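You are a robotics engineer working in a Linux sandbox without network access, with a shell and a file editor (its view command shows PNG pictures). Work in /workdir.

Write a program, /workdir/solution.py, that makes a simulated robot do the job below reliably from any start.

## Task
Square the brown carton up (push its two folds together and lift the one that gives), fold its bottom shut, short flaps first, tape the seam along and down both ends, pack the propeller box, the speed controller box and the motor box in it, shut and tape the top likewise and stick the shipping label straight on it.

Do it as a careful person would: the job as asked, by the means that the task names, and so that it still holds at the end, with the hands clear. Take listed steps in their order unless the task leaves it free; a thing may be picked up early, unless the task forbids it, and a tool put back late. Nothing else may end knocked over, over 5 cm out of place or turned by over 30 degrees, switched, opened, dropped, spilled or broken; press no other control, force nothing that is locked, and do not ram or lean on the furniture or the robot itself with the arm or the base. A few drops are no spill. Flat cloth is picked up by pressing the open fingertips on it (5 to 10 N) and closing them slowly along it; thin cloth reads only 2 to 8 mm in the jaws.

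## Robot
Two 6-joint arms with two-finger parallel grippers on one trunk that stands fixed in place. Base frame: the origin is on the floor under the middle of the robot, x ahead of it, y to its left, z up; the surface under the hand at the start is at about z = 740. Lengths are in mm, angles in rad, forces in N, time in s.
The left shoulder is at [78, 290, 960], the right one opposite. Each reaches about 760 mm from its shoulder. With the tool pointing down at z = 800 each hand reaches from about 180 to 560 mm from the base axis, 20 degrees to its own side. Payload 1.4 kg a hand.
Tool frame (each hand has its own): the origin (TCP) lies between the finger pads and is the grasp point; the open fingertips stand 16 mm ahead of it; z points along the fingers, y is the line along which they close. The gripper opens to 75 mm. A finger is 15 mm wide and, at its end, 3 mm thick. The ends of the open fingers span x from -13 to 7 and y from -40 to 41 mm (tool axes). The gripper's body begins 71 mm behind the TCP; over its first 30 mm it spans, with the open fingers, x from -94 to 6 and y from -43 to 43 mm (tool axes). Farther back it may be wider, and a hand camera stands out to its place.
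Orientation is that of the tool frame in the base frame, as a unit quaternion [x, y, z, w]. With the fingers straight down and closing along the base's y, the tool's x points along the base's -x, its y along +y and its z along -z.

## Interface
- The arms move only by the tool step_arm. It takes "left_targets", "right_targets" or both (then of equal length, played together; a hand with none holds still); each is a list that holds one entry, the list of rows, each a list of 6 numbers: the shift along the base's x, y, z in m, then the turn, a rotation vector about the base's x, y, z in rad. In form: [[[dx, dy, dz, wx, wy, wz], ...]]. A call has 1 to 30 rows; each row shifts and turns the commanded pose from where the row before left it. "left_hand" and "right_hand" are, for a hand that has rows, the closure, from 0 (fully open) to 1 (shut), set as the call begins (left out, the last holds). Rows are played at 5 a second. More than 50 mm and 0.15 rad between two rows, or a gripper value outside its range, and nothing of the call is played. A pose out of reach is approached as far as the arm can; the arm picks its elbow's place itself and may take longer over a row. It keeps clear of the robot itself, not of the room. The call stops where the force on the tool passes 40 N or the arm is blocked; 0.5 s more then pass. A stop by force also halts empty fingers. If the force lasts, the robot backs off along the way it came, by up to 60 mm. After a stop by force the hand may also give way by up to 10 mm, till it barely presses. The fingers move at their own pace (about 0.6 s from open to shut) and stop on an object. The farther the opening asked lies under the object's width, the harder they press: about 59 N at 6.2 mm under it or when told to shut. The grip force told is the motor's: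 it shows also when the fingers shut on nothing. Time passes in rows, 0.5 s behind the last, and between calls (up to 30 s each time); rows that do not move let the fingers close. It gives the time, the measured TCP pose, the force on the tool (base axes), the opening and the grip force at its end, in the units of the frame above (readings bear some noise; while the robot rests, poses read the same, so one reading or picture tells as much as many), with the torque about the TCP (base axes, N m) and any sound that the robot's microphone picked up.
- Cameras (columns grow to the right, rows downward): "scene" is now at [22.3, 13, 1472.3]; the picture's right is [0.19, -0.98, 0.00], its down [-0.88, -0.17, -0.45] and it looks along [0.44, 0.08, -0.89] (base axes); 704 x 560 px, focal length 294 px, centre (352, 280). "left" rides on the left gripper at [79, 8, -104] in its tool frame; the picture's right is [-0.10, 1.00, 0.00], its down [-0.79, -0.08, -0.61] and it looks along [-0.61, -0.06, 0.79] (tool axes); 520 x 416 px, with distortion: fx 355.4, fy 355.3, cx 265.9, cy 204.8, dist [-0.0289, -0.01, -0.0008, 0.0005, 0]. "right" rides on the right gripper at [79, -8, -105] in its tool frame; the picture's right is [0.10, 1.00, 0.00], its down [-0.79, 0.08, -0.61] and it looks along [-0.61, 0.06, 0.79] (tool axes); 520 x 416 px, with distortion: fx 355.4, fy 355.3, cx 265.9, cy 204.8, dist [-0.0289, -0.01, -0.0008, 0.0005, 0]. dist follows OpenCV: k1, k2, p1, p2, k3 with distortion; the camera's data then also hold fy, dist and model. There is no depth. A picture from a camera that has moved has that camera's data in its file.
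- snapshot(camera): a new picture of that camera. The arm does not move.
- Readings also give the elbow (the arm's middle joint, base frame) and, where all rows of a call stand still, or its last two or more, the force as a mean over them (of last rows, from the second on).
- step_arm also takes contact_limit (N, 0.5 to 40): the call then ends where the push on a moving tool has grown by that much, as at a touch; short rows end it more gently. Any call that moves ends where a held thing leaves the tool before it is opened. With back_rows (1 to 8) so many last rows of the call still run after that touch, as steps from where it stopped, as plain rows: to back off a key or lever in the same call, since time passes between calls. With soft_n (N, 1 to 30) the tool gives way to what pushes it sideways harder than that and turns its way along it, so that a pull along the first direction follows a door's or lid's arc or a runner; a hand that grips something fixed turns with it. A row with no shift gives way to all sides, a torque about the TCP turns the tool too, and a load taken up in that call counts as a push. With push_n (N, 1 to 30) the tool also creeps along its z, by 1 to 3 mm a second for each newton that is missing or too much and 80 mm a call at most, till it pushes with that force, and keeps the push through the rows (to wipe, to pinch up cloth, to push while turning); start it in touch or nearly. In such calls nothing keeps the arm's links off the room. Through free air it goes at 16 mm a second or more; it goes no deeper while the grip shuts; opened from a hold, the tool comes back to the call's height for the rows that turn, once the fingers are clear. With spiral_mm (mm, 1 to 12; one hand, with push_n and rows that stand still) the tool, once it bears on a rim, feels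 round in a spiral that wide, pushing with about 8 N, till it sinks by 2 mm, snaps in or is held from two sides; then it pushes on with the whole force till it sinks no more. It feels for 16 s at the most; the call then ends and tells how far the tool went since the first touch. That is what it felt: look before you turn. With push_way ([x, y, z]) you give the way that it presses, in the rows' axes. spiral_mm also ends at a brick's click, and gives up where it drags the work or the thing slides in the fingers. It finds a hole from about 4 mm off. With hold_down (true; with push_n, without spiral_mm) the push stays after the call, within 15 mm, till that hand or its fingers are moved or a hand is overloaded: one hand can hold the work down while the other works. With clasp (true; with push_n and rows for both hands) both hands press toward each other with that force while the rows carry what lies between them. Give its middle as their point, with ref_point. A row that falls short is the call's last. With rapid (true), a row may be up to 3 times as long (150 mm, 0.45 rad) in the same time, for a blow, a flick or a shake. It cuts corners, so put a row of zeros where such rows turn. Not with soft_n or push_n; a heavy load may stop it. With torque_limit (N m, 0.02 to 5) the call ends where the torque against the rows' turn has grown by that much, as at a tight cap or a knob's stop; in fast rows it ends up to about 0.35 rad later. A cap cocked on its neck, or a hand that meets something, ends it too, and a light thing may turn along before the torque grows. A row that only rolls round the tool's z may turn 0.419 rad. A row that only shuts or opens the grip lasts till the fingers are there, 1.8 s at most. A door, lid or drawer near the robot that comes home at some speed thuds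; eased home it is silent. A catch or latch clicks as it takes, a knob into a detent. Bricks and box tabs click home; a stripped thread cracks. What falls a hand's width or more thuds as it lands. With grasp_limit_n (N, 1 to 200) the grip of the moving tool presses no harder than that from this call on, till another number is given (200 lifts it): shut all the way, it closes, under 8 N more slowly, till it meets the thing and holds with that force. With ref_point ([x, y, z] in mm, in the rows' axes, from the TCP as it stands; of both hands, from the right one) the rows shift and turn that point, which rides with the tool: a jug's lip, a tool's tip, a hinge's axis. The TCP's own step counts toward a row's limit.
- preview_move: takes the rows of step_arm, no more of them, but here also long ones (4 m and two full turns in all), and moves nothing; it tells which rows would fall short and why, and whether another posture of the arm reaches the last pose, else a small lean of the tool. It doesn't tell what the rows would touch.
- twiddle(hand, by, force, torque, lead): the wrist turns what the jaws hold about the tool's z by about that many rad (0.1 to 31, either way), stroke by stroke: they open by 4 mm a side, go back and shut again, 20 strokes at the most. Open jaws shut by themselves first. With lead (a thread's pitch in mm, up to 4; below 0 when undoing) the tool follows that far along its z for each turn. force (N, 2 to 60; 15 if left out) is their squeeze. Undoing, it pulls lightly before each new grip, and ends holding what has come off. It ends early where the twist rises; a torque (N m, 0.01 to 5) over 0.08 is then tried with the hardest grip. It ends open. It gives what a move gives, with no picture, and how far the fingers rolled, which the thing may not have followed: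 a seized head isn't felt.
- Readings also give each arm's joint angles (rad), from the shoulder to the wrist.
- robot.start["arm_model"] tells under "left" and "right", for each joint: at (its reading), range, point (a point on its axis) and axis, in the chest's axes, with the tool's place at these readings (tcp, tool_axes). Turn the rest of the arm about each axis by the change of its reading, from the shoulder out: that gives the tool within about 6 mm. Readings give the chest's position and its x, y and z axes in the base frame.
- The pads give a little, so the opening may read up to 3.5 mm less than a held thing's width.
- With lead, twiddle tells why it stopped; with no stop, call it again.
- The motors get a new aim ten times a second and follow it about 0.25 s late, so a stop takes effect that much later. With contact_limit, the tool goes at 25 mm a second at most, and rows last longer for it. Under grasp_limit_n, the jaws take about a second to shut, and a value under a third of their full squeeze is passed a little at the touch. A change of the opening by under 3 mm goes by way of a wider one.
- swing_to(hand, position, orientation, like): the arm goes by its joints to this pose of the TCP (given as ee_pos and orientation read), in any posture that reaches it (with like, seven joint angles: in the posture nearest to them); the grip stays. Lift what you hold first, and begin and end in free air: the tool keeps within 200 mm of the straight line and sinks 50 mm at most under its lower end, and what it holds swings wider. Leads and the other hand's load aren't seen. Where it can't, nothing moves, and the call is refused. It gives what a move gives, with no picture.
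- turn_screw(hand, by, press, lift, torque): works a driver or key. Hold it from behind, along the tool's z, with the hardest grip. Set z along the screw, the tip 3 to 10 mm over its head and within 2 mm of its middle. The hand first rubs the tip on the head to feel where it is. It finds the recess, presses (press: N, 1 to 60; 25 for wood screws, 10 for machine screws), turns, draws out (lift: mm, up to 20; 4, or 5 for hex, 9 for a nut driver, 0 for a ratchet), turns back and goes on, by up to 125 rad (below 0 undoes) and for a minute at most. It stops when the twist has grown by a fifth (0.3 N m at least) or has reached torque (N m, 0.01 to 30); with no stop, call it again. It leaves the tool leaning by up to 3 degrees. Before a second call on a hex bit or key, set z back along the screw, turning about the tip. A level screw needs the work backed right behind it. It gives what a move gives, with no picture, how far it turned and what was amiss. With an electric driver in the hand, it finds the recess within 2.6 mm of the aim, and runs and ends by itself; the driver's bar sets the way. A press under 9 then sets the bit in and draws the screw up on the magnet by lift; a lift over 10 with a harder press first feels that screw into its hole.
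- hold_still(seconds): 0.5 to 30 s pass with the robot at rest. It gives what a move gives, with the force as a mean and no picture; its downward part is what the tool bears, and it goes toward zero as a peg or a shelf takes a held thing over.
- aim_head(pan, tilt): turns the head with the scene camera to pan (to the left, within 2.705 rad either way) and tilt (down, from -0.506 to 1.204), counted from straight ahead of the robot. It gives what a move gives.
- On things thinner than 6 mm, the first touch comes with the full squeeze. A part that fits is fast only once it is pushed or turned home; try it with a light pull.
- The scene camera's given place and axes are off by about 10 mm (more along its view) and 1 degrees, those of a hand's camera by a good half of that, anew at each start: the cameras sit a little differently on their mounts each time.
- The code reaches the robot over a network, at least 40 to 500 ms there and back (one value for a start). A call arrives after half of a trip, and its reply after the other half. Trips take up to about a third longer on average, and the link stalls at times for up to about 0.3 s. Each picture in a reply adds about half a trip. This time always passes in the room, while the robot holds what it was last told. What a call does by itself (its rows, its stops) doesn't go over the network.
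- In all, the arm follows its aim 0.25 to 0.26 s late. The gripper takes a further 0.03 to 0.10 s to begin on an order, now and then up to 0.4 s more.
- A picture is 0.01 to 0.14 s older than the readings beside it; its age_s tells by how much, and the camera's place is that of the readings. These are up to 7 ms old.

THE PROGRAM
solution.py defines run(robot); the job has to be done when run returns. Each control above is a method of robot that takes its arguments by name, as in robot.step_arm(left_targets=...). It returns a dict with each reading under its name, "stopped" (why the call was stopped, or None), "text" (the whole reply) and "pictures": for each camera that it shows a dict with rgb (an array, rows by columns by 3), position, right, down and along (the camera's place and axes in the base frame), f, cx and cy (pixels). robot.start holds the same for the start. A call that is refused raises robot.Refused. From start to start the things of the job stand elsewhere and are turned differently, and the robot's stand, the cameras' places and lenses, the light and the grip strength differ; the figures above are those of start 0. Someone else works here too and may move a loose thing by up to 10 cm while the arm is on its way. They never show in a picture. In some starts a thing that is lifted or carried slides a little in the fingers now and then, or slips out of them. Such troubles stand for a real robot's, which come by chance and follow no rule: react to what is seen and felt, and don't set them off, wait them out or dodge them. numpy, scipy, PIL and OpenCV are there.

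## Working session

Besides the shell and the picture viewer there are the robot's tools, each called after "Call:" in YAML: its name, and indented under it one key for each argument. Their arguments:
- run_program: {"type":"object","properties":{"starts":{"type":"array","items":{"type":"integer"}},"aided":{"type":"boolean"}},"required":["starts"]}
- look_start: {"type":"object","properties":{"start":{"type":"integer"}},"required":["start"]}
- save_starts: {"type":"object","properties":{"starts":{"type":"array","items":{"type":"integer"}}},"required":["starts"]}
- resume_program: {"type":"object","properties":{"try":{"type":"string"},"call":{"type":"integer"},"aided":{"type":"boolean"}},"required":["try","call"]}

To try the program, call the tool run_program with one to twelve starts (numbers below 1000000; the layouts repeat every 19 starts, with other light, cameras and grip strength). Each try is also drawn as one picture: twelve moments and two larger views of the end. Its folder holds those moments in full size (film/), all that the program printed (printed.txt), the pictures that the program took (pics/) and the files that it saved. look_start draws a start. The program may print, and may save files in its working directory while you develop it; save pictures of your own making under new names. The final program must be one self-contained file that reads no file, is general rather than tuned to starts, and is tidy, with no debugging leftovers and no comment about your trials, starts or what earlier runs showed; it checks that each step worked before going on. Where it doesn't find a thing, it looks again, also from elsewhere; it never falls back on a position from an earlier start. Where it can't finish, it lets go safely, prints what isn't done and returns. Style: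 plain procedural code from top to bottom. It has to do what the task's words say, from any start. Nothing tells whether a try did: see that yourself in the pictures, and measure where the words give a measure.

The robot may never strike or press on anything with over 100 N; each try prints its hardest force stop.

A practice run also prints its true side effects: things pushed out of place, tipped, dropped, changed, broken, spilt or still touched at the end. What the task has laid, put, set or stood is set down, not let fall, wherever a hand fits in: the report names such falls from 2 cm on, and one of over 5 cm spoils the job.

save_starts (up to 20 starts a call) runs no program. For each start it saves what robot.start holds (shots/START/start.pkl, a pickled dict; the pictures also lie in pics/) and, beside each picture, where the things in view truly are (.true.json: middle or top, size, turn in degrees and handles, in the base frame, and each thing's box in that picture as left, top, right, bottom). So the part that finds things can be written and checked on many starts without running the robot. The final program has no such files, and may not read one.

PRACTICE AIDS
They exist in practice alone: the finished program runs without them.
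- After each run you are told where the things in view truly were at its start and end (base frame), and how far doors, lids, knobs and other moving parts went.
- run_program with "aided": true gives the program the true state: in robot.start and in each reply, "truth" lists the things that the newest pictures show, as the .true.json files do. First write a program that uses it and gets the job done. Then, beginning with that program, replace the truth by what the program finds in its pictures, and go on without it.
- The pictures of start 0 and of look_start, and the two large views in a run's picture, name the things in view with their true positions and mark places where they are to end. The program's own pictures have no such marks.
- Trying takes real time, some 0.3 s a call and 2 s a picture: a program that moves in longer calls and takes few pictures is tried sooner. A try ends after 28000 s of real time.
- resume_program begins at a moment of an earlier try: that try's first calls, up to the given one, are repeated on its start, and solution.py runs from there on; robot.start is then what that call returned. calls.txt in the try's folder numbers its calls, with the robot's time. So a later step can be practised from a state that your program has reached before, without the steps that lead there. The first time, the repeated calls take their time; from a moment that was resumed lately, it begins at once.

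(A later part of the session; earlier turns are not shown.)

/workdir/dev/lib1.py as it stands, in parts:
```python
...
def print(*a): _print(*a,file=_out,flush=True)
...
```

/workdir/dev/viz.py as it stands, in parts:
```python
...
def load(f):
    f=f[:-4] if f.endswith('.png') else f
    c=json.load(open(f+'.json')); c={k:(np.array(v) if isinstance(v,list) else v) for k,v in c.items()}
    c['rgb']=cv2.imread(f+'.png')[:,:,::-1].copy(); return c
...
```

```bash
cd /workdir && cat dev/lib2.py dev/mk.sh dev/e18.py dev/devcal.py
```

```text
import cv2, pickle, json
np.set_printoptions(precision=1,suppress=True,linewidth=200)
HANDS=('left','right')
_out=open('out.txt','w')
def log(*a): print(*a,file=_out,flush=True)
KP=np.array([80,80,80,10,10,10.]); DRAG=np.array([.2,1.0,.9,1.0,.9,.9])*DEG
TIP=np.array([-3,0,16.]); ZERO=np.zeros(3); G=np.array([0,0,-9.81])
class S: pass
def rv(R): return Rot.from_matrix(R).as_rotvec()
def rm(w): return Rot.from_rotvec(w).as_matrix()
def frame(z,x=None,y=None):
    z=np.array(z,float); z/=np.linalg.norm(z)
    if x is not None:
        x=np.array(x,float); x-=z*(x@z); x/=np.linalg.norm(x); return np.c_[x,np.cross(z,x),z]
    y=np.array(y,float); y-=z*(y@z); y/=np.linalg.norm(y); return np.c_[np.cross(y,z),y,z]
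def torque(h,q,point,F):
    p,R,pts,ax=chain(h,q); return (np.cross(p+R@point-pts,F)*ax).sum(1)/1000
def grav(h,q):
    p,R,pts,ax=chain(h,q); t=np.zeros(6)
    for m,c,n in [(1.24,(pts[1]+pts[2])/2,2),(0.85,(pts[2]+pts[3])/2,3),(0.46,(pts[3]+pts[4])/2,4),(0.35,pts[4],5),(0.75,pts[4]+70*R[:,2],6)]:
        t[:n]+=(np.cross(c-pts[:n],m*G)*ax[:n]).sum(1)/1000
    return t
def truefk(h,q,F=ZERO):
    m=S.cal[h]; mass,com=S.load[h]
    t=grav(h,q)+torque(h,q,com,mass*G)-torque(h,q,S.ref[h],F)
    p,R=fk(h,q+m['off']+m['flex']*t); Rb=rm(m['base'][3:]); b=np.array([60,-300*SIDE[h],960])
    return Rb@(p-b)+b+m['base'][:3],Rb@R
def solve(h,p,R,F=ZERO):
    p=p-R@S.ref[h]; pa,Ra=p,R
    for _ in range(3):
        q,mg=ik(h,pa,Ra); pt,Rt=truefk(h,q,F); pa=pa+p-pt; Ra=R@Rt.T@Ra
    return ik(h,pa,Ra)
def joints(h): return q6(S.r[h+'_joint angles'])
def where(h):
    p,R=truefk(h,joints(h),S.goal[h][2]); return p+R@S.ref[h],R
def init(robot,start=0):
    S.robot=robot; S.r=robot.start; S.log=[]; S.truth={t['name']:t for t in robot.start.get('truth',[])}
    S.cal={h:{k:np.array(v) for k,v in DEVCAL[start][h].items()} for h in HANDS}
    S.load={h:(0,ZERO) for h in HANDS}; S.ref={h:ZERO for h in HANDS}; S.goal={h:(0,0,ZERO) for h in HANDS}
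    S.qc={}; S.qd={}; S.lag={}; S.trim={}
    for h in HANDS: resync(h)
    S.log.append(('start',{},{k:v for k,v in S.r.items() if k not in('pictures','text')},dict(S.qc)))
def save(): 
    st={k:getattr(S,k) for k in ('load','ref','goal','qc','qd','lag','trim','Rg','mem') if hasattr(S,k)}
    S.log[-1]=S.log[-1]+(pickle.dumps(st),)
def restore(path,n):
    for k,v in pickle.loads(pickle.load(open(path,'rb'))[n][-1]).items(): setattr(S,k,v)
def resync(h):
    S.qc[h]=joints(h); S.qd[h]=joints(h); S.lag[h]=np.zeros(6); S.trim[h]=np.zeros(6); S.goal[h]=(0,0,ZERO); S.goal[h]=(*where(h),ZERO)
def ref(h,point):
    p,R,F=S.goal[h]; S.goal[h]=(p+R@(point-S.ref[h]),R,F); S.ref[h]=np.array(point,float)
def call(name,**kw):
    r=getattr(S.robot,name)(**kw)
    if 'left_ee_pos' in r: S.r=r
    S.log.append((name,kw,{k:v for k,v in r.items() if k!='pictures'},dict(S.qc))); save()
    pickle.dump(S.log,open('log.pkl','wb'))
    return r
def felt(h):
    q=joints(h); mass,com=S.load[h]; t=KP*(S.qc[h]-q-DRAG*S.lag[h])+torque(h,q,com,mass*G)
    A=np.array([torque(h,q,S.ref[h],e) for e in np.eye(3)]).T; w=1/np.array([.3,1.2,1.2,.2,.2,.2])
    return np.linalg.lstsq(A*w[:,None],t*w,rcond=None)[0]
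def show(h,tag=''):
    p,R=where(h); pg,Rg,F=S.goal[h]
    log('%3d %5.0f'%(len(S.log)-1,S.r['time']),tag,h[0],pg.round(0),'e',p-pg,rv(R@Rg.T)/DEG,'push',felt(h),'w%.0f'%S.r[h+'_width'],(S.r['stopped'] or '')[:90])
def command(h,q,F):
    S.lag[h]=np.clip(S.lag[h]+(q-S.qd[h])/(.25*DEG),-1,1); S.qd[h]=q; mass,com=S.load[h]
    return q+DRAG*S.lag[h]+S.trim[h]+(torque(h,q,S.ref[h],F)-torque(h,q,com,mass*G))/KP
def play(paths,tag='',quiet=False,still=1,jstep=9,**kw):
    n=max(len(v) for v in paths.values()); fine={h:[] for h in paths}; prev={h:(S.qd[h],v[0][1]) for h,v in paths.items()}
    for i in range(n):
        nxt={h:v[min(i,len(v)-1)] for h,v in paths.items()}; m=int(max(np.abs(nxt[h][0]-prev[h][0]).max() for h in paths)/jstep)+1
        for h in paths: fine[h]+=[tuple(a+(b-a)*(k+1)/m for a,b in zip(prev[h],nxt[h])) for k in range(m)]
        prev=nxt
    paths=fine; n=len(fine[h])+still
    cmds={h:[S.qc[h]]+[command(h,*v[min(i,len(v)-1)]) for i in range(n)] for h,v in paths.items()}
    seq={h:[c[0]] for h,c in cmds.items()}
    for i in range(n):
        m=1
        for h,c in cmds.items():
            a,b=fk(h,c[i]),fk(h,c[i+1]); m=max(m,int(np.ceil(max(np.linalg.norm(a[0]-b[0])/46,np.linalg.norm(rv(a[1]@b[1].T))/.14))))
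        for h,c in cmds.items(): seq[h]+=[c[i]+(c[i+1]-c[i])*(k+1)/m for k in range(m)]
    n=len(seq[h])-1
    for i in range(0,n,30):
        a={}
        for h,c in seq.items():
            c=[np.clip(q,LO+.01,HI-.01) for q in c[i:i+31]]; P=[fk(h,q) for q in c]; S.qc[h]=c[-1]
            a[h+'_targets']=[[[float(x) for x in np.r_[(p1-p0)/1000,rv(R1@R0.T)]] for (p0,R0),(p1,R1) in zip(P,P[1:])]]
        r=call('step_arm',**a,**kw)
        if r['stopped']:
            for h in paths: show(h,tag); resync(h)
            save(); return r['stopped']
    if not quiet:
        for h in paths: show(h,tag)
def full(h,g,cur):
    return (cur[0] if g[0] is None else np.array(g[0],float),cur[1] if len(g)<2 or g[1] is None else g[1],np.array(g[2],float) if len(g)>2 else ZERO)
def go(step=30,astep=0.11,fstep=2.,**kw):
    goals={h:kw.pop(h) for h in HANDS if h in kw}; goals={h:(g if isinstance(g,list) else [g]) for h,g in goals.items()}
    paths={h:[] for h in goals}; worst={h:(9,0) for h in goals}
    for k in range(max(len(g) for g in goals.values())):
        nxt={h:full(h,g[min(k,len(g)-1)],S.goal[h]) for h,g in goals.items()}
        n=int(max(1,*[np.ceil(max(np.linalg.norm(nxt[h][0]-S.goal[h][0])/step,np.linalg.norm(rv(nxt[h][1]@S.goal[h][1].T))/astep,np.linalg.norm(nxt[h][2]-S.goal[h][2])/fstep)) for h in goals]))
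        for h in goals:
            (p0,R0,F0),(p1,R1,F1)=S.goal[h],nxt[h]; w=rv(R1@R0.T)
            for t in np.arange(1,n+1)/n:
                F=F0+(F1-F0)*t; q,mg=solve(h,p0+(p1-p0)*t,rm(w*t)@R0,F); paths[h].append((q,F))
                if mg<worst[h][0]: worst[h]=(mg,q)
            S.goal[h]=nxt[h]
    for h,(mg,q) in worst.items():
        if mg<0: log('   !! unreachable',h,round(mg,2),q/DEG)
    return play(paths,**kw)
def jgo(step=40,astep=0.13,**kw):
    goals={h:kw.pop(h) for h in HANDS if h in kw}; paths={}
    for h,g in goals.items():
        S.goal[h]=g=full(h,g,S.goal[h]); q0=S.qd[h]; q1,mg=solve(h,*g)
        if mg<0: log('   !! unreachable',h,round(mg,2),q1/DEG)
        P=[fk(h,q0+(q1-q0)*t) for t in np.linspace(0,1,9)]
        n=int(1+8*max(max(np.linalg.norm(a[0]-b[0])/step,np.linalg.norm(rv(a[1]@b[1].T))/astep) for a,b in zip(P,P[1:])))
        paths[h]=[(q0+(q1-q0)*(i+1)/n,g[2]) for i in range(n)]
    return play(paths,**kw)
def grip(h,c,n=4,**kw): return play({h:[(S.qd[h],S.goal[h][2])]},still=n,tag='grip',**{h+'_hand':c},**kw)
def snap(cam,name=None):
    r=call('snapshot',camera=cam); p=dict(r['pictures'][cam])
    if name:
        cv2.imwrite(name+'.png',p['rgb'][:,:,::-1]); d={k:(v.tolist() if hasattr(v,'tolist') else v) for k,v in p.items() if k!='rgb'}
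        json.dump(d,open(name+'.json','w'))
    S.truth={t['name']:t for t in r.get('truth',[])}
    return p
def tr(*keys):
    out=[]
    for n,t in S.truth.items():
        if any(k in n+'$' for k in keys):
            n=n.replace('brown carton ','').replace(' flap','')
            out.append('%s=%s'%(n,t['now']) if 'now' in t else '%s %s y%s t%s'%(n,t.get('centre',t.get('top')),t.get('yaw'),t.get('tilt')))
    log('    T:','; '.join(sorted(out)))
CAMP={'left':np.array([79,8,-104.]),'right':np.array([79,-8,-105.])}
def truecam(h,c):
    """correct a hand picture's pose with the calibration"""
    p0,R0=fk(h,joints(h)); p1,R1=truefk(h,joints(h),S.goal[h][2]); m=S.cal[h]['cam']; c=dict(c)
    c['position']=p1+R1@(R0.T@(np.array(c['position'])-p0)+m[:3])
    for k in ('right','down','along'): c[k]=R1@rm(m[3:])@R0.T@np.array(c[k])
    return c
def snap(cam,name=None):
    r=call('snapshot',camera=cam); p=dict(r['pictures'][cam])
    if cam in HANDS: p=truecam(cam,p)
    else:
        m=np.array(DEVCAL[0]['scene']); p['position']=np.array(p['position'])+m[:3]
        for k in ('right','down','along'): p[k]=rm(m[3:])@np.array(p[k])
    if name:
        cv2.imwrite(name+'.png',p['rgb'][:,:,::-1]); d={k:(v.tolist() if hasattr(v,'tolist') else v) for k,v in p.items() if k!='rgb'}
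        json.dump(d,open(name+'.json','w'))
    S.truth={t['name']:t for t in r.get('truth',[])}
    return p
def aimcam(h,target,look,dist,x):
    """tool pose whose camera looks along look at target from dist; x: rough direction of the tool's x"""
    a=np.array([-0.61,-0.06*-SIDE[h],0.79]); R=frame(look,x=x)@frame(a,x=[1,0,0]).T
    return np.array(target,float)-dist*np.array(look)/np.linalg.norm(look)-R@CAMP[h]+R@S.ref[h],R
def aimcam(h,target,look,dist):
    a=np.array([-0.61,0.06*SIDE[h],0.79]); best=(-9,); look=np.array(look)/np.linalg.norm(look)
    for r in np.arange(0,360,10)*DEG:
        R=frame(look,x=[.01,.02,1])@Rz(r)@frame(a,x=[1,0,0]).T; p=np.array(target,float)-dist*look-R@CAMP[h]
        m=min(ik(h,p,R)[1],.35)-.02*np.abs(ik(h,p,R)[0]-S.qd[h]).sum()
        if m>best[0]: best=(m,p+R@S.ref[h],R)
    return best[1:]
ROLLER=np.array([143,-50,0.]); HANDLE=np.array([-38,-16.5,0.])
def gunpose():
    t=S.truth['red tape gun']; return np.array(t['centre'],float),Rz(t['yaw']*DEG)
def upright(lam,yaw=0): return Rz(yaw*DEG)@Rx(-lam*DEG)@np.array([[0,0,-1],[0,-1,0],[-1,0,0.]]).T
def others():
    log('    O:',[ {k:v for k,v in t.items() if k not in('box','foot_top_z')} for n,t in S.truth.items() if 'tape' in n and 'gun' not in n])
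def park_gun():
    R=Rz(10*DEG)@DOWN
    jgo(right=([340,-466,860],R),right_hand=.3)
    go(right=([340,-466,785],),step=12); grip('right',1)
    go(right=[([340,-466,805],),([290,-640,805],Rz(40*DEG)@DOWN),([290,-640,783],)],step=20); grip('right',.3)
    go(right=([290,-640,880],),still=3); snap('right'); 
def take_gun(kap=10,mass=.35):
    c,G0=gunpose(); R=G0@Ry(-kap*DEG)@Rz(np.pi)@DOWN; p=c+G0@HANDLE; ref('right',ZERO)
    jgo(right=(p+[0,0,110],R),right_hand=.4)
    go(right=(p+[0,0,2],),step=12,still=3); snap('right','grasp0'); grip('right',1); snap('right','grasp1'); c,G0=gunpose()
    p,R=where('right'); S.Rg=G0.T@R; ref('right',R.T@(c+G0@ROLLER-p)); S.load['right']=(mass,R.T@(c+G0@[20,0,0]-p))
    log('gun in hand',S.ref['right'],rv(S.Rg@(Ry(-kap*DEG)@Rz(np.pi)@DOWN).T)/DEG)
    go(right=(S.goal['right'][0]+[0,0,110],),step=20,still=3)
def guncheck():
    t=S.truth.get('red tape gun'); p,R=where('right'); Gm=R@S.Rg.T
    if t: log('    gun true-est',np.array(t['centre'])-(p-Gm@ROLLER))
def RL(a): return Rx(-a*DEG)@DOWN
def RR(a): return Rx(a*DEG)@DOWN
def lean(yaw,pitch,roll=0): return Rz(yaw*DEG)@Ry(-pitch*DEG)@Rz(roll*DEG)@DOWN
def T(n): return S.truth.get('brown carton '+n if n else 'brown carton')
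def look(n=None,*keys):
    snap('scene',n); tr(*(keys or ('wall','carton$')))
def down(z=-1): return np.array([0,0,z*1.])
from scipy.optimize import least_squares
DRY=False
LYING=Rz(-90*DEG)
def believe(p=None,R=None,wall=None,flaps=None):
    m=S.mem
    if p is not None: m['p']=np.array(p,float)
    if R is not None: m['R']=R
    if wall is not None: m['wall']=wall
    if flaps is not None:
        for k,v in flaps.items(): m['flaps'][k]=v
def see(name=None,cams=('scene',)):
    m=S.mem; tt={}
    if DRY: return
    for c in cams: snap(c,name and name+(c[0] if c!='scene' else '')); tt.update(S.truth)
    S.truth=tt; idx=[]; cs=[]
    for i,n in enumerate(PARTS):
        t=T('' if i==0 else n)
        if t:
            idx.append(i); cs.append(t['centre'])
            if i>3: m['flaps'][i-4]=t['now']
            elif i: m['wall']=180-t['now'] if i==2 else t['now']
    def res(x): return np.r_[(carton(m['p']+x[:3],rm(x[3:]/100)@m['R'],m['wall'],m['flaps']).mean(1)[idx]-cs).ravel(),x*.01]
    x=least_squares(res,np.zeros(6)).x; r=np.abs(res(x)[:-6]).max(initial=0); m['p']=m['p']+x[:3]; m['R']=rm(x[3:]/100)@m['R']; R=m['R']
    log('    C:',m['p'],'yaw %.1f'%(np.arctan2(R[0,0],-R[1,0])/DEG),'up',(np.arcsin(np.clip(R[2],-1,1))/DEG),'wall',m['wall'],'flaps',' '.join('%.0f%s'%(f,'' if i+4 in idx else '?') for i,f in enumerate(m['flaps'])),'res %.1f'%r)
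    save()
def begin(robot,path=None,n=0):
    S.mem={'p':np.array([365,-150,746.]),'R':LYING,'wall':2,'flaps':np.zeros(8)}; init(robot)
    if path: restore('/workdir/runs/%s_start0/log.pkl'%path,n)
def arc(k,t,r,s,off=1.8):
    """point on the outer face of flap k (0-3 bottom, 4-7 top; front,right,back,left) at angle t, radius r, s along its hinge from the middle; and the inward push"""
    m=S.mem; f=m['flaps'].copy(); f[k]=t; V=carton(m['p'],m['R'],m['wall'],f)[4+k]
    d,u,n=[(V[i]-V[0])/np.linalg.norm(V[i]-V[0]) for i in (4,2,1)]
    return (V[0]+V[5])/2+s*d+r*u+off*n,-n
UP=np.array([0,0,1.])
def yawof(R):
    X=R[:,0]*(1 if R[1,0]<0 else -1); return np.arctan2(X[0],-X[1])/DEG
def sidetool(h,yaw,th,lam,flip):
    n=np.array([0,SIDE[h]*1.,0]); d=Ry(-th*DEG)@-UP; z=d*np.cos(lam*DEG)+n*np.sin(lam*DEG); x=(n*np.cos(lam*DEG)-d*np.sin(lam*DEG))*flip
    return Rz(yaw*DEG)@np.c_[x,np.cross(z,x),z]
def turn(c1,yaw1,off,lift,F=6,name='t'):
    """quarter turn about +y; off: grip point from the middle (x ahead, z up) before the turn"""
    m=S.mem; c0,R0=m['p'].copy(),m['R']; y0=yawof(R0); ref('left',np.array([-8,0,16.])); ref('right',np.array([-8,0,16.])); c1=np.array(c1,float)
    def body(t,dz=0):
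        u=np.clip(t/90,0,1); yaw=y0+(yaw1-y0)*u*u; c=c0+(c1-c0)*u; c[2]=np.interp(t,[0,10,30,50,75,90],[c0[2],*lift,c1[2]])+dz
        return c,yaw,Rz(yaw*DEG)@Ry(t*DEG)
    def pose(h,t,out=0,f=0,dz=0,fz=0):
        c,yaw,Q=body(t,dz); n=Q[:,1]*SIDE[h]
        R=sidetool(h,yaw,56-t*.85,50,-1) if h=='right' else sidetool(h,yaw,67-t,50,-1)
        return c+Q@[off[0],0,off[1]]-(108.6+out)*n,R,f*n+fz*UP
    def both(*a,**k): return {h:pose(h,*a,**k) for h in HANDS}
    def bel(t): c,yaw,Q=body(t); believe(p=c,R=Q@Rz(-y0*DEG)@R0)
    jgo(**both(0,45,dz=70),left_hand=.3,right_hand=.3); go(**both(0,12),step=20,still=2)
    go(**both(0,0,1),step=4,still=2); go(**both(0,0,F),still=2); see(name+'0'); tips()
    for a,b in ((0,30),(30,60),(60,90)):
        bel(b); go(**{h:[pose(h,t,0,F,dz=8*(t>0),fz=.4) for t in range(a+10,b+1,10)] for h in HANDS},step=12,astep=.06,jstep=.03,still=1,quiet=True); see(name+str(b)); tips()
    go(**both(90,0,F,fz=-1),step=4,still=2); see(); go(**both(90,0,0)); go(**both(90,15),step=6); see(name+'e')

def tips():
    m=S.mem; o=[]
    for h in HANDS:
        p,R=where(h); V=carton(m['p'],m['R'],m['wall'])[3 if h=='left' else 1]; d,u,n=[(V[i]-V[0])/np.linalg.norm(V[i]-V[0]) for i in (4,2,1)]; c=(V[1]+V[7])/2
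        for s in (1,-1): o.append(np.array([d,u,n])@(p+R[:,1]*s*(S.r[h+'_width']/2+1.5)-c))
    log('      tips',*o)
MID=np.array([-.5,0,16.])
def onflap(k,t,r,s,R,f=0,back=0,w=0):
    p,n=arc(k,t,r,s); return p-n*(7.5*abs(R[:,0]@n)+(3+w/2)*abs(R[:,1]@n)+back),R,f*n
def endtool(h,yaw,lam,pitch,flip=-1):
    """leans outward by lam over the end of the carton; flip -1: camera outward"""
    return sidetool(h,yaw,pitch,lam,flip)
def tool(yaw,pitch,lat=0,roll=0): return Rz(yaw*DEG)@Ry(-pitch*DEG)@Rx(lat*DEG)@Rz(roll*DEG)@DOWN
def pinchfold(k,top,back,name='p'):
    m=S.mem; ref('left',ZERO); t0=m['flaps'][k]; near=arc(k,0,0,0)[0][0]<m['p'][0]; yaw=yawof(m['R']); c=arc(k,0,0,10)[0][1]>arc(k,0,0,0)[0][1]
    def at(t,f=0,out=0,tq=0):
        R=sidetool('left',yaw,-t if near else t,74,-1); return arc(k,t,50,85 if c else -85,0)[0]-out*R[:,2],R,-f*UP
    jgo(left=at(t0,0,75),left_hand=.55); go(left=at(t0),step=10,still=2); see(name+'0'); grip('left',1); go(left=at(t0,9))
    for a,b in ((t0,20),(20,40),(40,top)):
        believe(flaps={k:b}); go(left=[at(t,9) for t in np.linspace(a,b,4)[1:]],astep=.04,still=2); see(name+'%d'%b)
    believe(flaps={k:back}); go(left=[at(t,f) for t,f in zip(np.linspace(top,back,4)[1:],(6,3,1))],astep=.06); grip('left',.7); go(left=at(back,0,70),step=10); see(name+'e')
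#!/bin/bash
# mk.sh exp.py [run n]
cd /workdir; cat dev/kin.py dev/devcal.py dev/shape.py dev/lib2.py $1 > solution.py; python3 dev/dry.py $2 $3; date
def run(robot):
    begin(robot,'031',16); m=S.mem
    go(**{h:(S.goal[h][0]+[0,-25*SIDE[h],75],) for h in HANDS},step=15)
    jgo(right=([400,-400,980],lean(0,30)),left=([400,70,1010],endtool('left',10,50,10)))
    pinchfold(0,72,42,'n'); pinchfold(2,72,42,'f')
DEVCAL={0: {'left': {'off': [0.0031301217535547646, 0.004310535226192718, 0.022281351815386603, -0.031230361303862548, 0.007532997465886868, 0.018996985044529624], 'cam': [7.30340954563962, -1.1084560911333161, -7.3703123925395, -0.003426316168836491, -0.0084506594031513, -0.002255423153250944], 'flex': [8.936525683781021e-24, -7.697352328204326e-05, -0.00034430721345085424, 0.003355788058266175, 0.01943390834617307, -9.595805172855758e-22], 'lash': [0.0, 0.0, 0.0, 0.0, 0.0, 0.0], 'dq': [0.0, 0.0, 0.0, 0.0, 0.0, 0.0], 'base': [-4.2797572900420935, 1.1774437560294293, -0.5256212215780194, 0.0005567420859046704, -0.025076954330748552, -0.0013905906673915033], 'gain': [0.0, 0.0, 0.0, 0.0, 0.0, 0.0], 'f': [0.0, 0.0, 0.0], 'play': [0.0018753254548038083, 8.110924908163194e-23, -6.796590995728954e-23, 0.0025045049297516718, 0.00040956204012733644, 0.0028061629324725727], 'len': [0.0, 0.0, 0.0, 0.0, 0.0], 'bias': [0.0]}, 'right': {'off': [0.001218048678020007, -0.00837854604742178, -0.0005917549999191453, 0.02783599020898691, -0.009191625100701595, 0.01339289974078394], 'cam': [1.3294282220320621, -4.788289968175511, 2.8831217068409942, -0.0033971565288559193, -0.0047131963307334495, 0.004928609148081272], 'flex': [-1.1196902923443208e-22, 0.0012784606076623808, 0.0005547617814740362, 0.0109946900282541, 0.018079920336022317, 1.3856051117466944e-21], 'lash': [0.0, 0.0, 0.0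, 0.0, 0.0, 0.0], 'dq': [0.0, 0.0, 0.0, 0.0, 0.0, 0.0], 'base': [7.727237815206461, -1.4945549351601977, -2.213874176417531, -0.0026436014711146995, -0.006527011902879092, 0.0005410343861986017], 'gain': [0.0, 0.0, 0.0, 0.0, 0.0, 0.0], 'f': [0.0, 0.0, 0.0], 'play': [0.0007316164435205835, 0.0031047337999618105, 7.174038741036621e-23, -0.00035029657250500314, -0.002059391583206278, -0.0008156400960627048], 'len': [0.0, 0.0, 0.0, 0.0, 0.0], 'bias': [0.0]}, 'scene': [-5.928382837646372, -13.637674146088804, -17.9171139300671, -0.01146135938531052, 0.007625518070416527, 0.009183744342789473]}, 1: {'left': {'off': [0.0010444256426967139, 0.02701054489654918, 0.0065233736099804636, 0.05093562451347762, 0.03463604944537225, -0.004628770727641859], 'cam': [0.09876180189633399, 4.574764003288696, 4.619336805481854, -0.002173444948421412, -0.007152052625635376, -0.0015456609169444352], 'flex': [-1.7240277348026444e-22, -0.002004364001852803, 0.00036973632888771303, -0.014107292818505363, 0.004700542834882329, 2.0424398270121937e-21], 'lash': [0.0, 0.0, 0.0, 0.0, 0.0, 0.0], 'dq': [0.0, 0.0, 0.0, 0.0, 0.0, 0.0], 'base': [5.342065291259143, -1.4529353202566655, 1.2157937689019034, 0.008981348268445847, -0.00832244244875635, -0.00046380251792305294], 'gain': [0.0, 0.0, 0.0, 0.0, 0.0, 0.0], 'f': [0.0, 0.0, 0.0], 'play': [0.0026481624826901647, -5.80964605610983e-23, 3.061676341232734e-22, 2.88247948216622e-05, 0.002336333123803158, 0.0010884106501935836], 'len': [0.0, 0.0, 0.0, 0.0, 0.0], 'bias': [0.0]}, 'right': {'off': [-0.005529051521819167, 0.01011037561905362, 0.0012297899812696962, 0.0029403563268660935, -0.016316186026597426, 0.04836343853837898], 'cam': [4.616708937383224, -0.1962848110397492, -4.447554843206935, 0.011892428034822463, 0.00791976597249142, 0.007585906290912967],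 'flex': [-1.0873128170567707e-22, 0.00031900482387845175, -0.00011185890050564074, 0.007357204842113822, 0.008663696441333751, -6.2699047360957815e-22], 'lash': [0.0, 0.0, 0.0, 0.0, 0.0, 0.0], 'dq': [0.0, 0.0, 0.0, 0.0, 0.0, 0.0], 'base': [-0.8725583531019936, -3.236785847188457, 0.5366870375115488, 0.002218805828918553, -0.013566277322888488, -0.002457112780153606], 'gain': [0.0, 0.0, 0.0, 0.0, 0.0, 0.0], 'f': [0.0, 0.0, 0.0], 'play': [0.0022302316639773723, -1.5679135252053435e-22, -1.071407706604083e-22, 0.00035964898070708353, 0.0009524382482631967, 0.00045873458904065255], 'len': [0.0, 0.0, 0.0, 0.0, 0.0], 'bias': [0.0]}, 'scene': [-1.8681002954360604, 5.0974372064439875, -9.494276880884168, -0.002635716030920273, -0.0035311450654645273, 0.013624642034631429]}}
```

```bash
cd /workdir && ls runs/033_start0 runs/033_start0/film start0 start0/pics && cat runs/033_start0/out.txt && tail -5 runs/033_start0/calls.txt && cat dev/e8.py dev/e9.py dev/e10.py dev/dry.py dev/crop.py
```

```text
runs/033_start0:
calls.txt
f0.json
f0.png
f20.json
f20.png
f40.json
f40.png
f72.json
f72.png
fe.json
fe.png
film
film.png
log.pkl
n0.json
n0.png
n20.json
n20.png
n40.json
n40.png
n72.json
n72.png
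ne.json
ne.png
out.txt
pics
printed.txt
solution.py

runs/033_start0/film:
00_181s.png
01_182s.png
02_193s.png
03_203s.png
04_206s.png
05_212s.png
06_220s.png
07_226s.png
08_235s.png
09_245s.png
10_254s.png
11_254s.png

start0:
pics

start0/pics:
000_left.json
000_left.png
000_right.json
000_right.png
000_scene.json
000_scene.png
  1   184  l [ 432.  -39. 1000.] e [-0.4 -2.1 -7.3] [ 0.5  0.6 -0.5] push [-0.1  0.9  2. ] w0 
  1   184  r [ 461. -197. 1000.] e [-1.8 -0.3  0.4] [0.3 0.2 0.7] push [ 0.4  0.5 -1. ] w0 
  2   188  l [ 400.   70. 1010.] e [ 1.  -0.3 -0.9] [ 0.3 -0.3 -0.3] push [-0.3  0.5  0.8] w0 
  2   188  r [ 400. -400.  980.] e [ 0.3 -2.3 -1.3] [-0.   0.1 -0.3] push [-0.   0.8  0.4] w0 
  3   190  l [339.  22. 978.] e [-0.3  1.1 -2. ] [0.7 0.6 0. ] push [ 0.4 -0.7  0.7] w34 
  4   193  l [356. -48. 957.] e [ 1.8  1.1 -0.3] [0.4 0.2 0.5] push [-0.  -0.6  0.3] w34 
    C: [ 443.5 -118.7  859.1] yaw 12.9 up [ -0.1 -89.9   0. ] wall 87.2 flaps -1 81 -1 81 2 -0? 2 0 res 0.7
  6   196 grip l [356. -48. 957.] e [-0.1 -0.6 -0.8] [0.3 0.8 0.3] push [-0.2  0.9  1. ] w2 
  7   198  l [353. -49. 957.] e [ 0.   1.  -4.7] [0.6 1.  0.1] push [ 0.1 -0.7 -8.7] w2 
  8   202  l [371. -45. 954.] e [ 0.9  0.7 -2.8] [ 0.9 -1.  -0.5] push [-0.2  0.2 -7.6] w3 
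    C: [ 447.7 -116.1  859.1] yaw 12.7 up [  0.  -89.9  -0.1] wall 89.4 flaps 19 81 -1 82 1 -0? 2? 0 res 0.6
 10   206  l [390. -41. 945.] e [ 6.8 -2.6 -0.6] [ 0.1 -1.8  0.7] push [-1.2  1.7 -7.9] w3 
    C: [ 462.7 -115.8  859. ] yaw 14.7 up [ -0. -90.   0.] wall 89.7 flaps 38 85 -1 86 1 -0? 2? 0 res 0.6
 12   211  l [418. -39. 922.] e [-0.3 -1.2 -0.6] [ 0.   0.5 -0.5] push [ 0.3  0.2 -8.9] w2 
    C: [ 464.1 -115.8  859. ] yaw 13.0 up [  0.1 -89.8   0.1] wall 91.6 flaps 73 89 -1 88 1 -0? 2? 0 res 0.4
 14   215  l [408. -43. 944.] e [-1.  -0.7 -0.9] [-0.1  1.  -0.4] push [ 0.5 -0.3 -1.2] w2 
 15   217 grip l [408. -43. 944.] e [-0.4 -0.3 -0.2] [-0.2  1.  -0.5] push [ 0.5 -0.8 -1.5] w22 
 16   220  l [406.  25. 958.] e [-0.1 -1.2 -3.1] [ 0.2  0.1 -0.1] push [-0.1  0.8  0.7] w22 
    C: [ 460.5 -111.6  859. ] yaw 9.4 up [  0.1 -89.9   0. ] wall 91.1 flaps 37 87 -1 84 0 -0? 2? 0 res 0.5
 18   223  l [507.  57. 978.] e [ 0.4 -1.2  2.5] [ 0.1 -0.3 -0.2] push [0.2 0.3 0.3] w33 
 19   226  l [518. -14. 957.] e [0.7 0.1 4.4] [ 0.1 -0.   0. ] push [ 0.5 -0.5  0.1] w33 
    C: [ 460.5 -111.6  859. ] yaw 9.4 up [  0.1 -89.9   0. ] wall 91.1 flaps 37 87 -1 84 0 -0? 2? 0 res 0.5
 21   229 grip l [518. -14. 957.] e [ 1.2 -0.1  5. ] [-0.  -0.   0.2] push [ 0.4 -0.4 -0.1] w3 
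 22   231  l [518. -14. 957.] e [ 0.5 -0.4  1.9] [ 0.1  0.6 -0.1] push [ 0.6 -0.5 -8.8] w3 
 23   235  l [500. -17. 954.] e [-2.6 -0.6  1.9] [-0.1  1.5 -0.2] push [ 1.3 -0.9 -9.2] w3 
    C: [ 461.3 -112.2  859. ] yaw 9.8 up [  0.1 -89.9  -0.1] wall 91.1 flaps 37 87 18 84 0 -0? 2? 0 res 0.5
 25   239  l [486. -20. 945.] e [-1.9  0.6  1. ] [-0.   0.5  0. ] push [ 1.  -0.8 -9.3] w3 
    C: [ 463.1 -110.5  859. ] yaw 9.8 up [  0.  -89.9  -0.1] wall 90.0 flaps 35 86 39 86 0 -0? 2? 0 res 0.5
 27   244  l [473. -23. 922.] e [0.4 0.9 3.6] [-0.  -1.3 -0.2] push [ 1.8 -2.  -9.9] w3 stopped in row 17 (left hand): the arm was blocked; the commanded pose is now the measured
    C: [ 467.4 -110.1  859. ] yaw 9.4 up [  0.1 -89.9  -0.1] wall 89.9 flaps 35 88 72 88 -0 -0? 2? 0 res 0.5
 29   248  l [491. -20. 944.] e [3.6 0.2 2.9] [-0.2 -1.3  0. ] push [-0.5 -0.1 -1.4] w3 
 30   250 grip l [491. -20. 944.] e [-1.1  0.8 -5.6] [0.5 1.9 0.1] push [ 0.7 -0.7 -0.3] w23 
 31   253  l [468.  44. 958.] e [-2.8 -1.4 -9.2] [ 0.9  1.4 -0.6] push [-0.5  1.2  1.7] w23 
    C: [ 468.  -101.7  859. ] yaw 15.9 up [  0.1 -89.9   0.1] wall 89.8 flaps 35 86 38 85 1 -0? 2? 0 res 0.6
119 244.7 s snapshot
120 248.1 s step_arm
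121 250.3 s step_arm
122 253.1 s step_arm
123 253.5 s snapshot
def look(n):
    snap('scene',n); guncheck(); others(); snap('left','l'+n); guncheck(); tr('carton$')
def run(robot):
    init(robot); call('aim_head',pan=-0.5,tilt=1.1)
    park_gun(); take_gun()
    def R(l): return upright(l)@S.Rg
    jgo(right=([400,-310,830],R(10)),still=3)
    ref('left',TIP); RL=Rz(-60*DEG)@Ry(-35*DEG)@DOWN
    jgo(left=([390,-40,790],RL),left_hand=1); go(left=([390,-40,750],),step=8); go(left=([390,-40,748],None,[0,0,-12]),still=2)
    look('a0')
    go(right=([400,-310,763],),step=8); go(right=([400,-310,764],None,[0,0,-6]),still=3); look('a1')
    for y in (-280,-250,-220,-190):
        go(right=([400,y,764],None,[0,0,-6]),step=6,still=3); look('b%d'%-y)
    go(right=([400,-190,790],),step=6,still=3); look('c0')
    go(right=([400,-170,810],R(-20)),step=6,still=3); look('c1')
    go(right=([400,-150,830],R(-50)),step=6,still=3); look('c2')
def look(n):
    snap('scene',n); others()
def run(robot):
    init(robot); restore('/workdir/runs/015_start0/log.pkl',18)
    def R(l): return upright(l)@S.Rg
    for k,(l,F,z) in enumerate(((10,16,764),(-20,12,764),(-38,10,764),(45,10,764))):
        go(right=([400,-300,800],R(l)),step=20)
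        go(right=([400,-300,z],),step=8); go(right=([400,-300,z],None,[0,0,-F]),still=8)
        go(right=([400,-240,z],None,[0,0,-F]),step=6,still=3)
        go(right=([400,-240,z],))
        go(right=([400,-200,800],),step=8,still=3); look('a%d'%k)
        if k==1: log(S.r['text'])
def look(n):
    snap('scene',n); others()
def run(robot):
    init(robot); restore('/workdir/runs/015_start0/log.pkl',18)
    S.load['right']=(.45,S.load['right'][1])
    def R(l): return upright(l)@S.Rg
    go(left=(S.goal['left'][0]+[0,0,60],)); 
    p,Rl=aimcam('left',[400,-260,760],[.1,-1,-.5],400); jgo(left=(p,Rl))
    for k,(l,F,z,y0,y1) in enumerate(((30,10,762,-300,-220),(30,10,762,-200,-280),(55,10,762,-300,-240),(30,10,753,-420,-360))):
        go(right=([400,y0,800],R(l)),step=20)
        go(right=([400,y0,z],),step=8); go(right=([400,y0,z],None,[0,0,-F]),still=12); snap('left','l%d'%k)
        go(right=([400,y1,z],None,[0,0,-F]),step=6,still=3); snap('left','m%d'%k)
        go(right=([400,y1,z],))
        go(right=([400,y1,800],),step=8,still=3); look('a%d'%k); snap('left','n%d'%k)
# dry run of solution.py with an ideal arm; prints reach and clearance problems
import sys,pickle,os,numpy as np,json
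from scipy.spatial import cKDTree
os.makedirs('/tmp/dry',exist_ok=True); os.chdir('/tmp/dry')
g={}; exec(open('/workdir/solution.py').read(),g); g['DRY']=True; globals().update({k:v for k,v in g.items() if k[:2]!='__'})
st=pickle.load(open('/workdir/shots/0/start.pkl','rb'))
truth=json.load(open('/workdir/shots/0/pics/000_scene.true.json'))['things']
OBS={t['name']:block(t['centre'],t['size'],t['yaw']) for t in truth if 'size' in t and 'brown' not in t['name'] and 'shipping' not in t['name'] and 'leaf' not in t['name']}
OBS['leaflet']=slab([603,-360,740],[193,0,265],[0,420,0],[-.8,0,.6])+0; OBS['plate']=block([43,0,885],[226,806,16],0); OBS['table']=block([530,-125,720],[700,1290,40],0)
truth=truth+[{'name':'red tape gun','centre':[318,-595,769],'yaw':40}]
class Robot:
    Refused=Exception
    def __init__(s):
        s.start=st; s.r=dict(st); s.r['stopped']=None; s.r['truth']=truth; s.P={h:fk(h,q6(st[h+'_joint angles'])) for h in SIDE}; s.n=0
    def step_arm(s,**k):
        s.n+=1; t=s.r['time']
        for h in SIDE:
            if h+'_hand' in k: s.r[h+'_width']=75*(1-k[h+'_hand'])
            for row in k.get(h+'_targets',[[]])[0]:
                row=np.array(row); p,R=s.P[h]; s.P[h]=(p+row[:3]*1000,Rot.from_rotvec(row[3:]).as_matrix()@R)
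                if np.linalg.norm(row[:3])>.05 or np.linalg.norm(row[3:])>.15: print('ROW TOO LONG')
            q=ik(h,*s.P[h])[0]; s.r[h+'_joint angles']=[q[0],q[1],0,*q[2:]]
        s.r['time']+=.2*max(len(k.get(h+'_targets',[[]])[0]) for h in SIDE)+1
        return dict(s.r)
    def __getattr__(s,n): return lambda **k: dict(s.r)
play0=g['play']; last={}
def play1(paths,**kw):
    n=max(len(v) for v in paths.values()); bad={}
    for i in sorted({*range(0,n,3),n-1}):
        C={}
        for h in SIDE:
            q=paths[h][min(i,len(paths[h])-1)][0] if h in paths else S.qd[h]; w=75*(1-kw[h+'_hand']) if h+'_hand' in kw else S.r[h+'_width']
            p0,R0=fk(h,q); p1,R1=truefk(h,q); C[h]={k:(v-p0)@R0@R1.T+p1 for k,v in arm_clouds(h,q,w).items()}
            if h not in paths: continue
            O=dict(OBS); m=S.mem
            if i==n-1: O.update(zip(PARTS,carton(m['p'],m['R'],m['wall'],m['flaps'])))
            for o,sl in O.items():
                for k,v in C[h].items():
                    if k[:3]=='tip' and (o=='table' or o in PARTS): continue
                    d=sdf(v,sl).min()
                    if d<(3 if o in PARTS or k[:3]=='fin' else 10): bad[h[0],o]=min(bad.get((h[0],o),(99,)),(round(d),k))
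        a,b=[np.vstack(list(C[h].values())) for h in SIDE]; d=cKDTree(a).query(b,distance_upper_bound=30)[0].min()
        if d<20: bad['arms']=min(bad.get('arms',99),round(d))
    if bad and bad!=last.get(0): print('call',len(S.log),bad)
    last[0]=bad
    return play0(paths,**kw)
g['play']=play1; r=Robot()
if len(sys.argv)>1:
    L=pickle.load(open('/workdir/runs/%s_start0/log.pkl'%sys.argv[1],'rb')); n=int(sys.argv[2]); qc=pickle.loads(L[n][-1])['qc']; r.P={h:fk(h,qc[h]) for h in SIDE}
    for e in L[:n+1]: r.r.update({k:v for k,v in e[2].items() if 'width' in k or 'joint' in k})
    r.start=dict(r.r)
try: g['run'](r)
finally:
    L=open('out.txt').read().split('\n')
    for i,l in enumerate(L):
        if '!!' in l: print(l,'|',L[i+1][:60])
    print('time',round(r.r['time']))
import sys, cv2, numpy as np, os
sys.path.insert(0,'/workdir/dev')
from viz import *
# crop.py out cols cx cy cz halfwidth_mm outpx files... : scene pictures re-aimed at a point; hand pictures scaled
out,cols=sys.argv[1],int(sys.argv[2]); P=np.array([float(a) for a in sys.argv[3:6]]); hw=float(sys.argv[6]); px=int(sys.argv[7])
ims=[]
for f in sys.argv[8:]:
    c=load(f); py=int(px*0.8)
    if c['rgb'].shape[1]==704:
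        a=P-c['position']; D=np.linalg.norm(a); a/=D; r=np.array([0,-1.,0]); r-=a*(r@a); r/=np.linalg.norm(r); d=np.cross(a,r)
        U,V=np.meshgrid((np.arange(px)-px/2)*2*hw/px,(np.arange(py)-py/2)*2*hw/px)
        uv=project(c,P+U[...,None]*r+V[...,None]*d).astype(np.float32)
        im=cv2.remap(c['rgb'][:,:,::-1].copy(),uv[...,0],uv[...,1],cv2.INTER_CUBIC)
    else: im=cv2.resize(c['rgb'][:,:,::-1],(px,py),interpolation=cv2.INTER_AREA)
    im=(255*(im/255.)**0.8).astype(np.uint8)
    cv2.putText(im,os.path.basename(f)[:-4],(3,14),0,0.5,(0,255,255),1); ims.append(im)
while len(ims)%cols: ims.append(np.zeros_like(ims[0]))
cv2.imwrite(out,np.vstack([np.hstack(ims[i:i+cols]) for i in range(0,len(ims),cols)]))
```

View /workdir/start0/pics/000_scene.png

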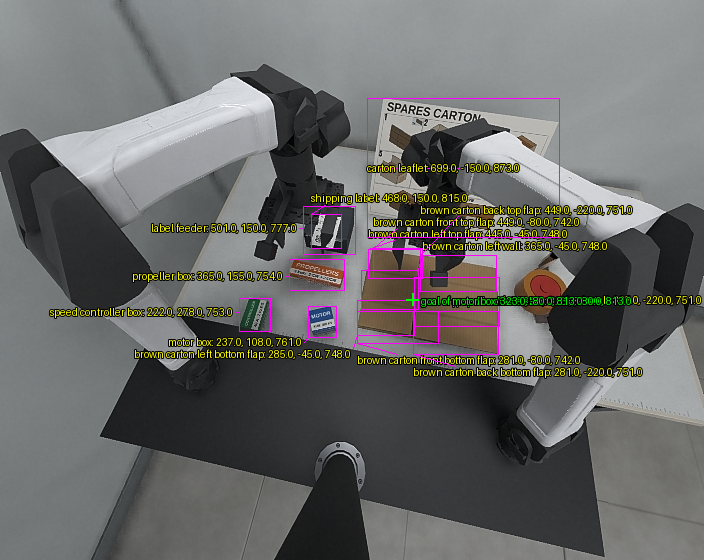

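```bash
cd /workdir && for d in 002 003 004 005 013 014 015 016 017 018; do echo $d $(ls runs/${d}_start0 | grep png | tr '\n' ' '); done; cat runs/018_start0/out.txt | head -40; python3 -c "
import json
for t in json.load(open('shots/0/pics/000_scene.true.json'))['things']: print(t)
"
```

```text
002 feed0.png feed1.png feed2.png film.png gun0.png gun1.png gun2.png gun3.png gun4.png gun5.png leaf0.png leaf1.png leaf2.png leaf3.png scene.png
003 film.png g0.png g1.png g2.png g3.png g4.png g5.png g6.png g7.png l0.png l1.png l2.png l3.png l4.png l5.png l6.png s0.png s1.png s2.png s3.png
004 a0.png a1.png a2.png a3.png a4.png a5.png a6.png a7.png a8.png a9.png b0.png film.png l0.png l1.png r0.png r1.png
005 a1.png a2.png a3.png a4.png a5.png a6.png a7.png a8.png a9.png b0.png film.png l0.png l1.png r0.png r1.png
013 film.png
014 film.png g0.png g1.png g2.png g3.png g4.png g5.png
015 a0.png a1.png b190.png b220.png b250.png b280.png c0.png c1.png c2.png film.png grasp0.png grasp1.png la0.png la1.png lb190.png lb220.png lb250.png lb280.png lc0.png lc1.png lc2.png
016 a0.png a1.png a2.png a3.png film.png
017 film.png l0.png r0.png s0.png
018 a0.png a1.png a2.png a3.png film.png l0.png l1.png l2.png l3.png m0.png m1.png m2.png m3.png n0.png n1.png n2.png n3.png
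  1    53  l [390. -40. 808.] e [-0.8  0.3 -0.9] [ 0.3  0.2 -0.5] push [ 0.2 -0.2 -0. ] w0 
  2    55  l [379. -29. 866.] e [-0.1  1.6 -2.2] [0.4 0.2 0.3] push [-0.2  0.   0.7] w0 
  3    57  r [ 400. -300.  800.] e [-2.2  0.2 -3.3] [-0.4  0.7  0.3] push [ 2.  -0.9 -1.6] w22 
  4    59  r [ 400. -300.  762.] e [-0.6 -2.4  0.2] [-0.5 -0.1 -0.3] push [ 1.7 -0.6 -2.1] w22 
  5    63  r [ 400. -300.  762.] e [-2.4 -1.1 -2.7] [-0.4  0.3  0.2] push [  1.   -0.6 -11.2] w22 
  7    68  r [ 400. -220.  762.] e [ -7.7 -23.   -0.4] [-3.7  1.3 -2.1] push [-2.1  2.1 -8.7] w22 
  9    71  r [ 400. -220.  762.] e [-0.4 -7.2  0.5] [-0.6 -0.3 -1.6] push [-1.   0.9  0. ] w22 
 10    74  r [ 400. -220.  800.] e [ 0.2 -2.8  2.2] [ 0.3 -0.4 -1.4] push [-0.5  0.6  0.4] w22 
    O: []
 13    76  r [ 400. -200.  800.] e [-1.2 -0.7 -2.7] [-0.2  0.2  0.3] push [-0.2 -0.1  0.1] w22 
 14    79  r [ 400. -200.  762.] e [ 8.3 13.1  6. ] [ 3.1 -1.9 -0.1] push [-1.5 -0.5 -0.4] w22 
 15    83  r [ 400. -200.  762.] e [ 8.2 25.3  1.5] [ 5.5 -1.9  0.4] push [-0.3 -1.  -9.4] w22 
 17    88  r [ 400. -280.  762.] e [ 2.3  6.  -0.5] [ 0.8 -0.5  1.1] push [  0.4  -0.7 -10.8] w22 
 19    91  r [ 400. -280.  762.] e [-0.2 -0.9 -0.7] [-0.2  0.   0.6] push [-2.   0.7  1.4] w22 
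 20    93  r [ 400. -280.  800.] e [ 0.5 -0.9  1.4] [-0.2 -0.2  0.4] push [-0.9  0.4  0.5] w22 
    O: []
 23    96  r [ 400. -300.  800.] e [-0.7 -3.7  0.8] [ 1.  -1.  -1.6] push [-2.3  2.2  1.4] w22 
 24    99  r [ 400. -300.  762.] e [-3.9 -6.7  1.4] [-0.1 -0.6 -1.7] push [-0.5  0.9 -0.1] w22 
 25   103  r [ 400. -300.  762.] e [-1.3 -2.4 -2.2] [-0.   0.1 -0. ] push [-1.1  0.6 -9.5] w22 
 27   107  r [ 400. -240.  762.] e [-25.9 -45.   -0.8] [-3.5  1.1 -7.8] push [-4.2  9.8 -1.9] w22 
 29   110  r [ 400. -240.  762.] e [-25.  -45.    0.2] [-3.8  1.2 -7.6] push [-2.8 10.2  7.8] w22 
 30   113  r [ 400. -240.  800.] e [-32.9 -54.3  -5.6] [-6.8  3.4 -7.6] push [-0.6 10.9  8.7] w22 
    O: []
 33   117  r [ 400. -420.  800.] e [ 2.2 -2.6  2.3] [ 0.2 -1.1 -0.6] push [-8.4  4.8  7.3] w22 
 34   119  r [ 400. -420.  753.] e [3.2 1.2 1. ] [ 0.4 -0.6  0.3] push [-8.3  4.1  7.6] w22 
 35   124  r [ 400. -420.  753.] e [7.9 1.6 4.3] [ 0.9 -1.4  0.2] push [-9.7  5.  -0.4] w22 
 37   128  r [ 400. -360.  753.] e [  2.1 -10.3   4.2] [-1.1 -0.4 -1.3] push [-7.4  4.8 -3. ] w22 
 39   131  r [ 400. -360.  753.] e [ 2.1 -4.4  1.8] [ 0.3 -0.5 -1.6] push [-5.2  3.   4.8] w22 
 40   134  r [ 400. -360.  800.] e [ 2.5 -1.4  3.7] [ 0.7 -1.1 -1.1] push [-2.9  1.6  2.3] w22 
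    O: []
{'name': 'brown carton', 'centre': [365.0, -80.0, 742.0], 'size': [210.0, 96.0, 4.0], 'yaw': -90.0, 'tilt': 0, 'foot_top_z': [740.0, 743.0]}
{'name': 'propeller box', 'centre': [365.0, 155.0, 754.0], 'size': [140.0, 44.0, 28.0], 'yaw': -93.0, 'tilt': 0, 'foot_top_z': [740.0, 768.0], 'box': [289, 259, 344, 290]}
{'name': 'brown carton inside', 'top': [323.0, -80.0, 813.0], 'size': [198.0, 128.0], 'yaw': -90.0}
{'name': 'speed controller box', 'centre': [222.0, 278.0, 753.0], 'size': [78.0, 50.0, 26.0], 'yaw': 2.0, 'tilt': 0, 'foot_top_z': [740.0, 766.0], 'box': [239, 298, 270, 331]}
{'name': 'motor box', 'centre': [237.0, 108.0, 761.0], 'size': [56.0, 56.0, 42.0], 'yaw': -65.0, 'tilt': 0, 'foot_top_z': [740.0, 782.0], 'box': [308, 306, 336, 337]}
{'name': 'shipping label', 'centre': [468.0, 150.0, 815.0], 'size': [60.0, 100.0, 0.0], 'yaw': -90.0, 'tilt': 0, 'foot_top_z': [814.0, 816.0], 'box': [311, 214, 341, 248]}
{'name': 'brown carton left bottom flap', 'centre': [285.0, -45.0, 748.0], 'handles': [[258.0, -67.0, 749.0]], 'moves': 'turns', 'axis': [0.0, -1.0, 0.03], 'pivot': [321.0, -45.0, 748.0], 'now': 0.0, 'shut_open': [90.0, 0.0], 'box': [357, 300, 414, 335]}
{'name': 'brown carton left wall', 'centre': [365.0, -45.0, 748.0], 'moves': 'turns', 'axis': [-1.0, 0.0, 0.0], 'pivot': [365.0, -115.0, 749.0], 'now': 2.0, 'shut_open': [90.0, 0.0], 'box': [361, 270, 418, 309]}
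{'name': 'brown carton front bottom flap', 'centre': [281.0, -80.0, 742.0], 'handles': [[254.0, -46.0, 742.0]], 'moves': 'turns', 'axis': [0.0, 1.0, 0.0], 'pivot': [317.0, -80.0, 742.0], 'now': 0.0, 'shut_open': [90.0, 0.0], 'box': [357, 311, 438, 343]}
{'name': 'brown carton left top flap', 'centre': [445.0, -45.0, 748.0], 'handles': [[472.0, -45.0, 748.0]], 'moves': 'turns', 'axis': [0.0, 1.0, -0.03], 'pivot': [409.0, -45.0, 748.0], 'now': 0.0, 'shut_open': [90.0, 0.0], 'box': [368, 249, 420, 278]}
{'name': 'brown carton front top flap', 'centre': [449.0, -80.0, 742.0], 'handles': [[476.0, -80.0, 742.0]], 'moves': 'turns', 'axis': [0.0, -1.0, 0.0], 'pivot': [413.0, -80.0, 742.0], 'now': 0.0, 'shut_open': [90.0, 0.0], 'box': [373, 248, 422, 278]}
{'name': 'brown carton back bottom flap', 'centre': [281.0, -220.0, 751.0], 'handles': [[254.0, -254.0, 751.0]], 'moves': 'turns', 'axis': [0.0, -1.0, 0.0], 'pivot': [317.0, -220.0, 751.0], 'now': 0.0, 'shut_open': [90.0, 0.0], 'box': [413, 311, 498, 354]}
{'name': 'brown carton back wall', 'centre': [365.0, -220.0, 751.0], 'moves': 'turns', 'axis': [-1.0, 0.0, 0.0], 'pivot': [365.0, -325.0, 749.0], 'now': 178.0, 'shut_open': [90.0, 0.0], 'box': [414, 277, 499, 326]}
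{'name': 'brown carton back top flap', 'centre': [449.0, -220.0, 751.0], 'handles': [[476.0, -220.0, 751.0]], 'moves': 'turns', 'axis': [0.0, 1.0, 0.0], 'pivot': [413.0, -220.0, 751.0], 'now': 0.0, 'shut_open': [90.0, 0.0], 'box': [420, 255, 496, 291]}
{'name': 'label feeder', 'centre': [501.0, 150.0, 777.0], 'size': [120.0, 118.0, 75.0], 'yaw': -90.0, 'tilt': 0, 'foot_top_z': [740.0, 815.0], 'box': [303, 206, 355, 254]}
{'name': 'carton leaflet', 'centre': [699.0, -150.0, 873.0], 'size': [420.0, 193.0, 265.0], 'yaw': -90.0, 'tilt': 0, 'foot_top_z': [740.0, 1005.0], 'box': [367, 98, 559, 237]}
```

```bash
cd /workdir && python3 -c "
import cv2,numpy as np
a=[cv2.resize(cv2.imread('runs/002_start0/leaf%d.png'%i),None,fx=1.5,fy=1.5,interpolation=cv2.INTER_CUBIC) for i in range(4)]
cv2.imwrite('/tmp/a.png',np.vstack([np.hstack(a[:2]),np.hstack(a[2:])]))
a=[cv2.imread('runs/014_start0/g%d.png'%i) for i in range(6)]
cv2.imwrite('/tmp/b.png',np.vstack([np.hstack(a[:3]),np.hstack(a[3:])]))
"
```

```text
(no output)
```

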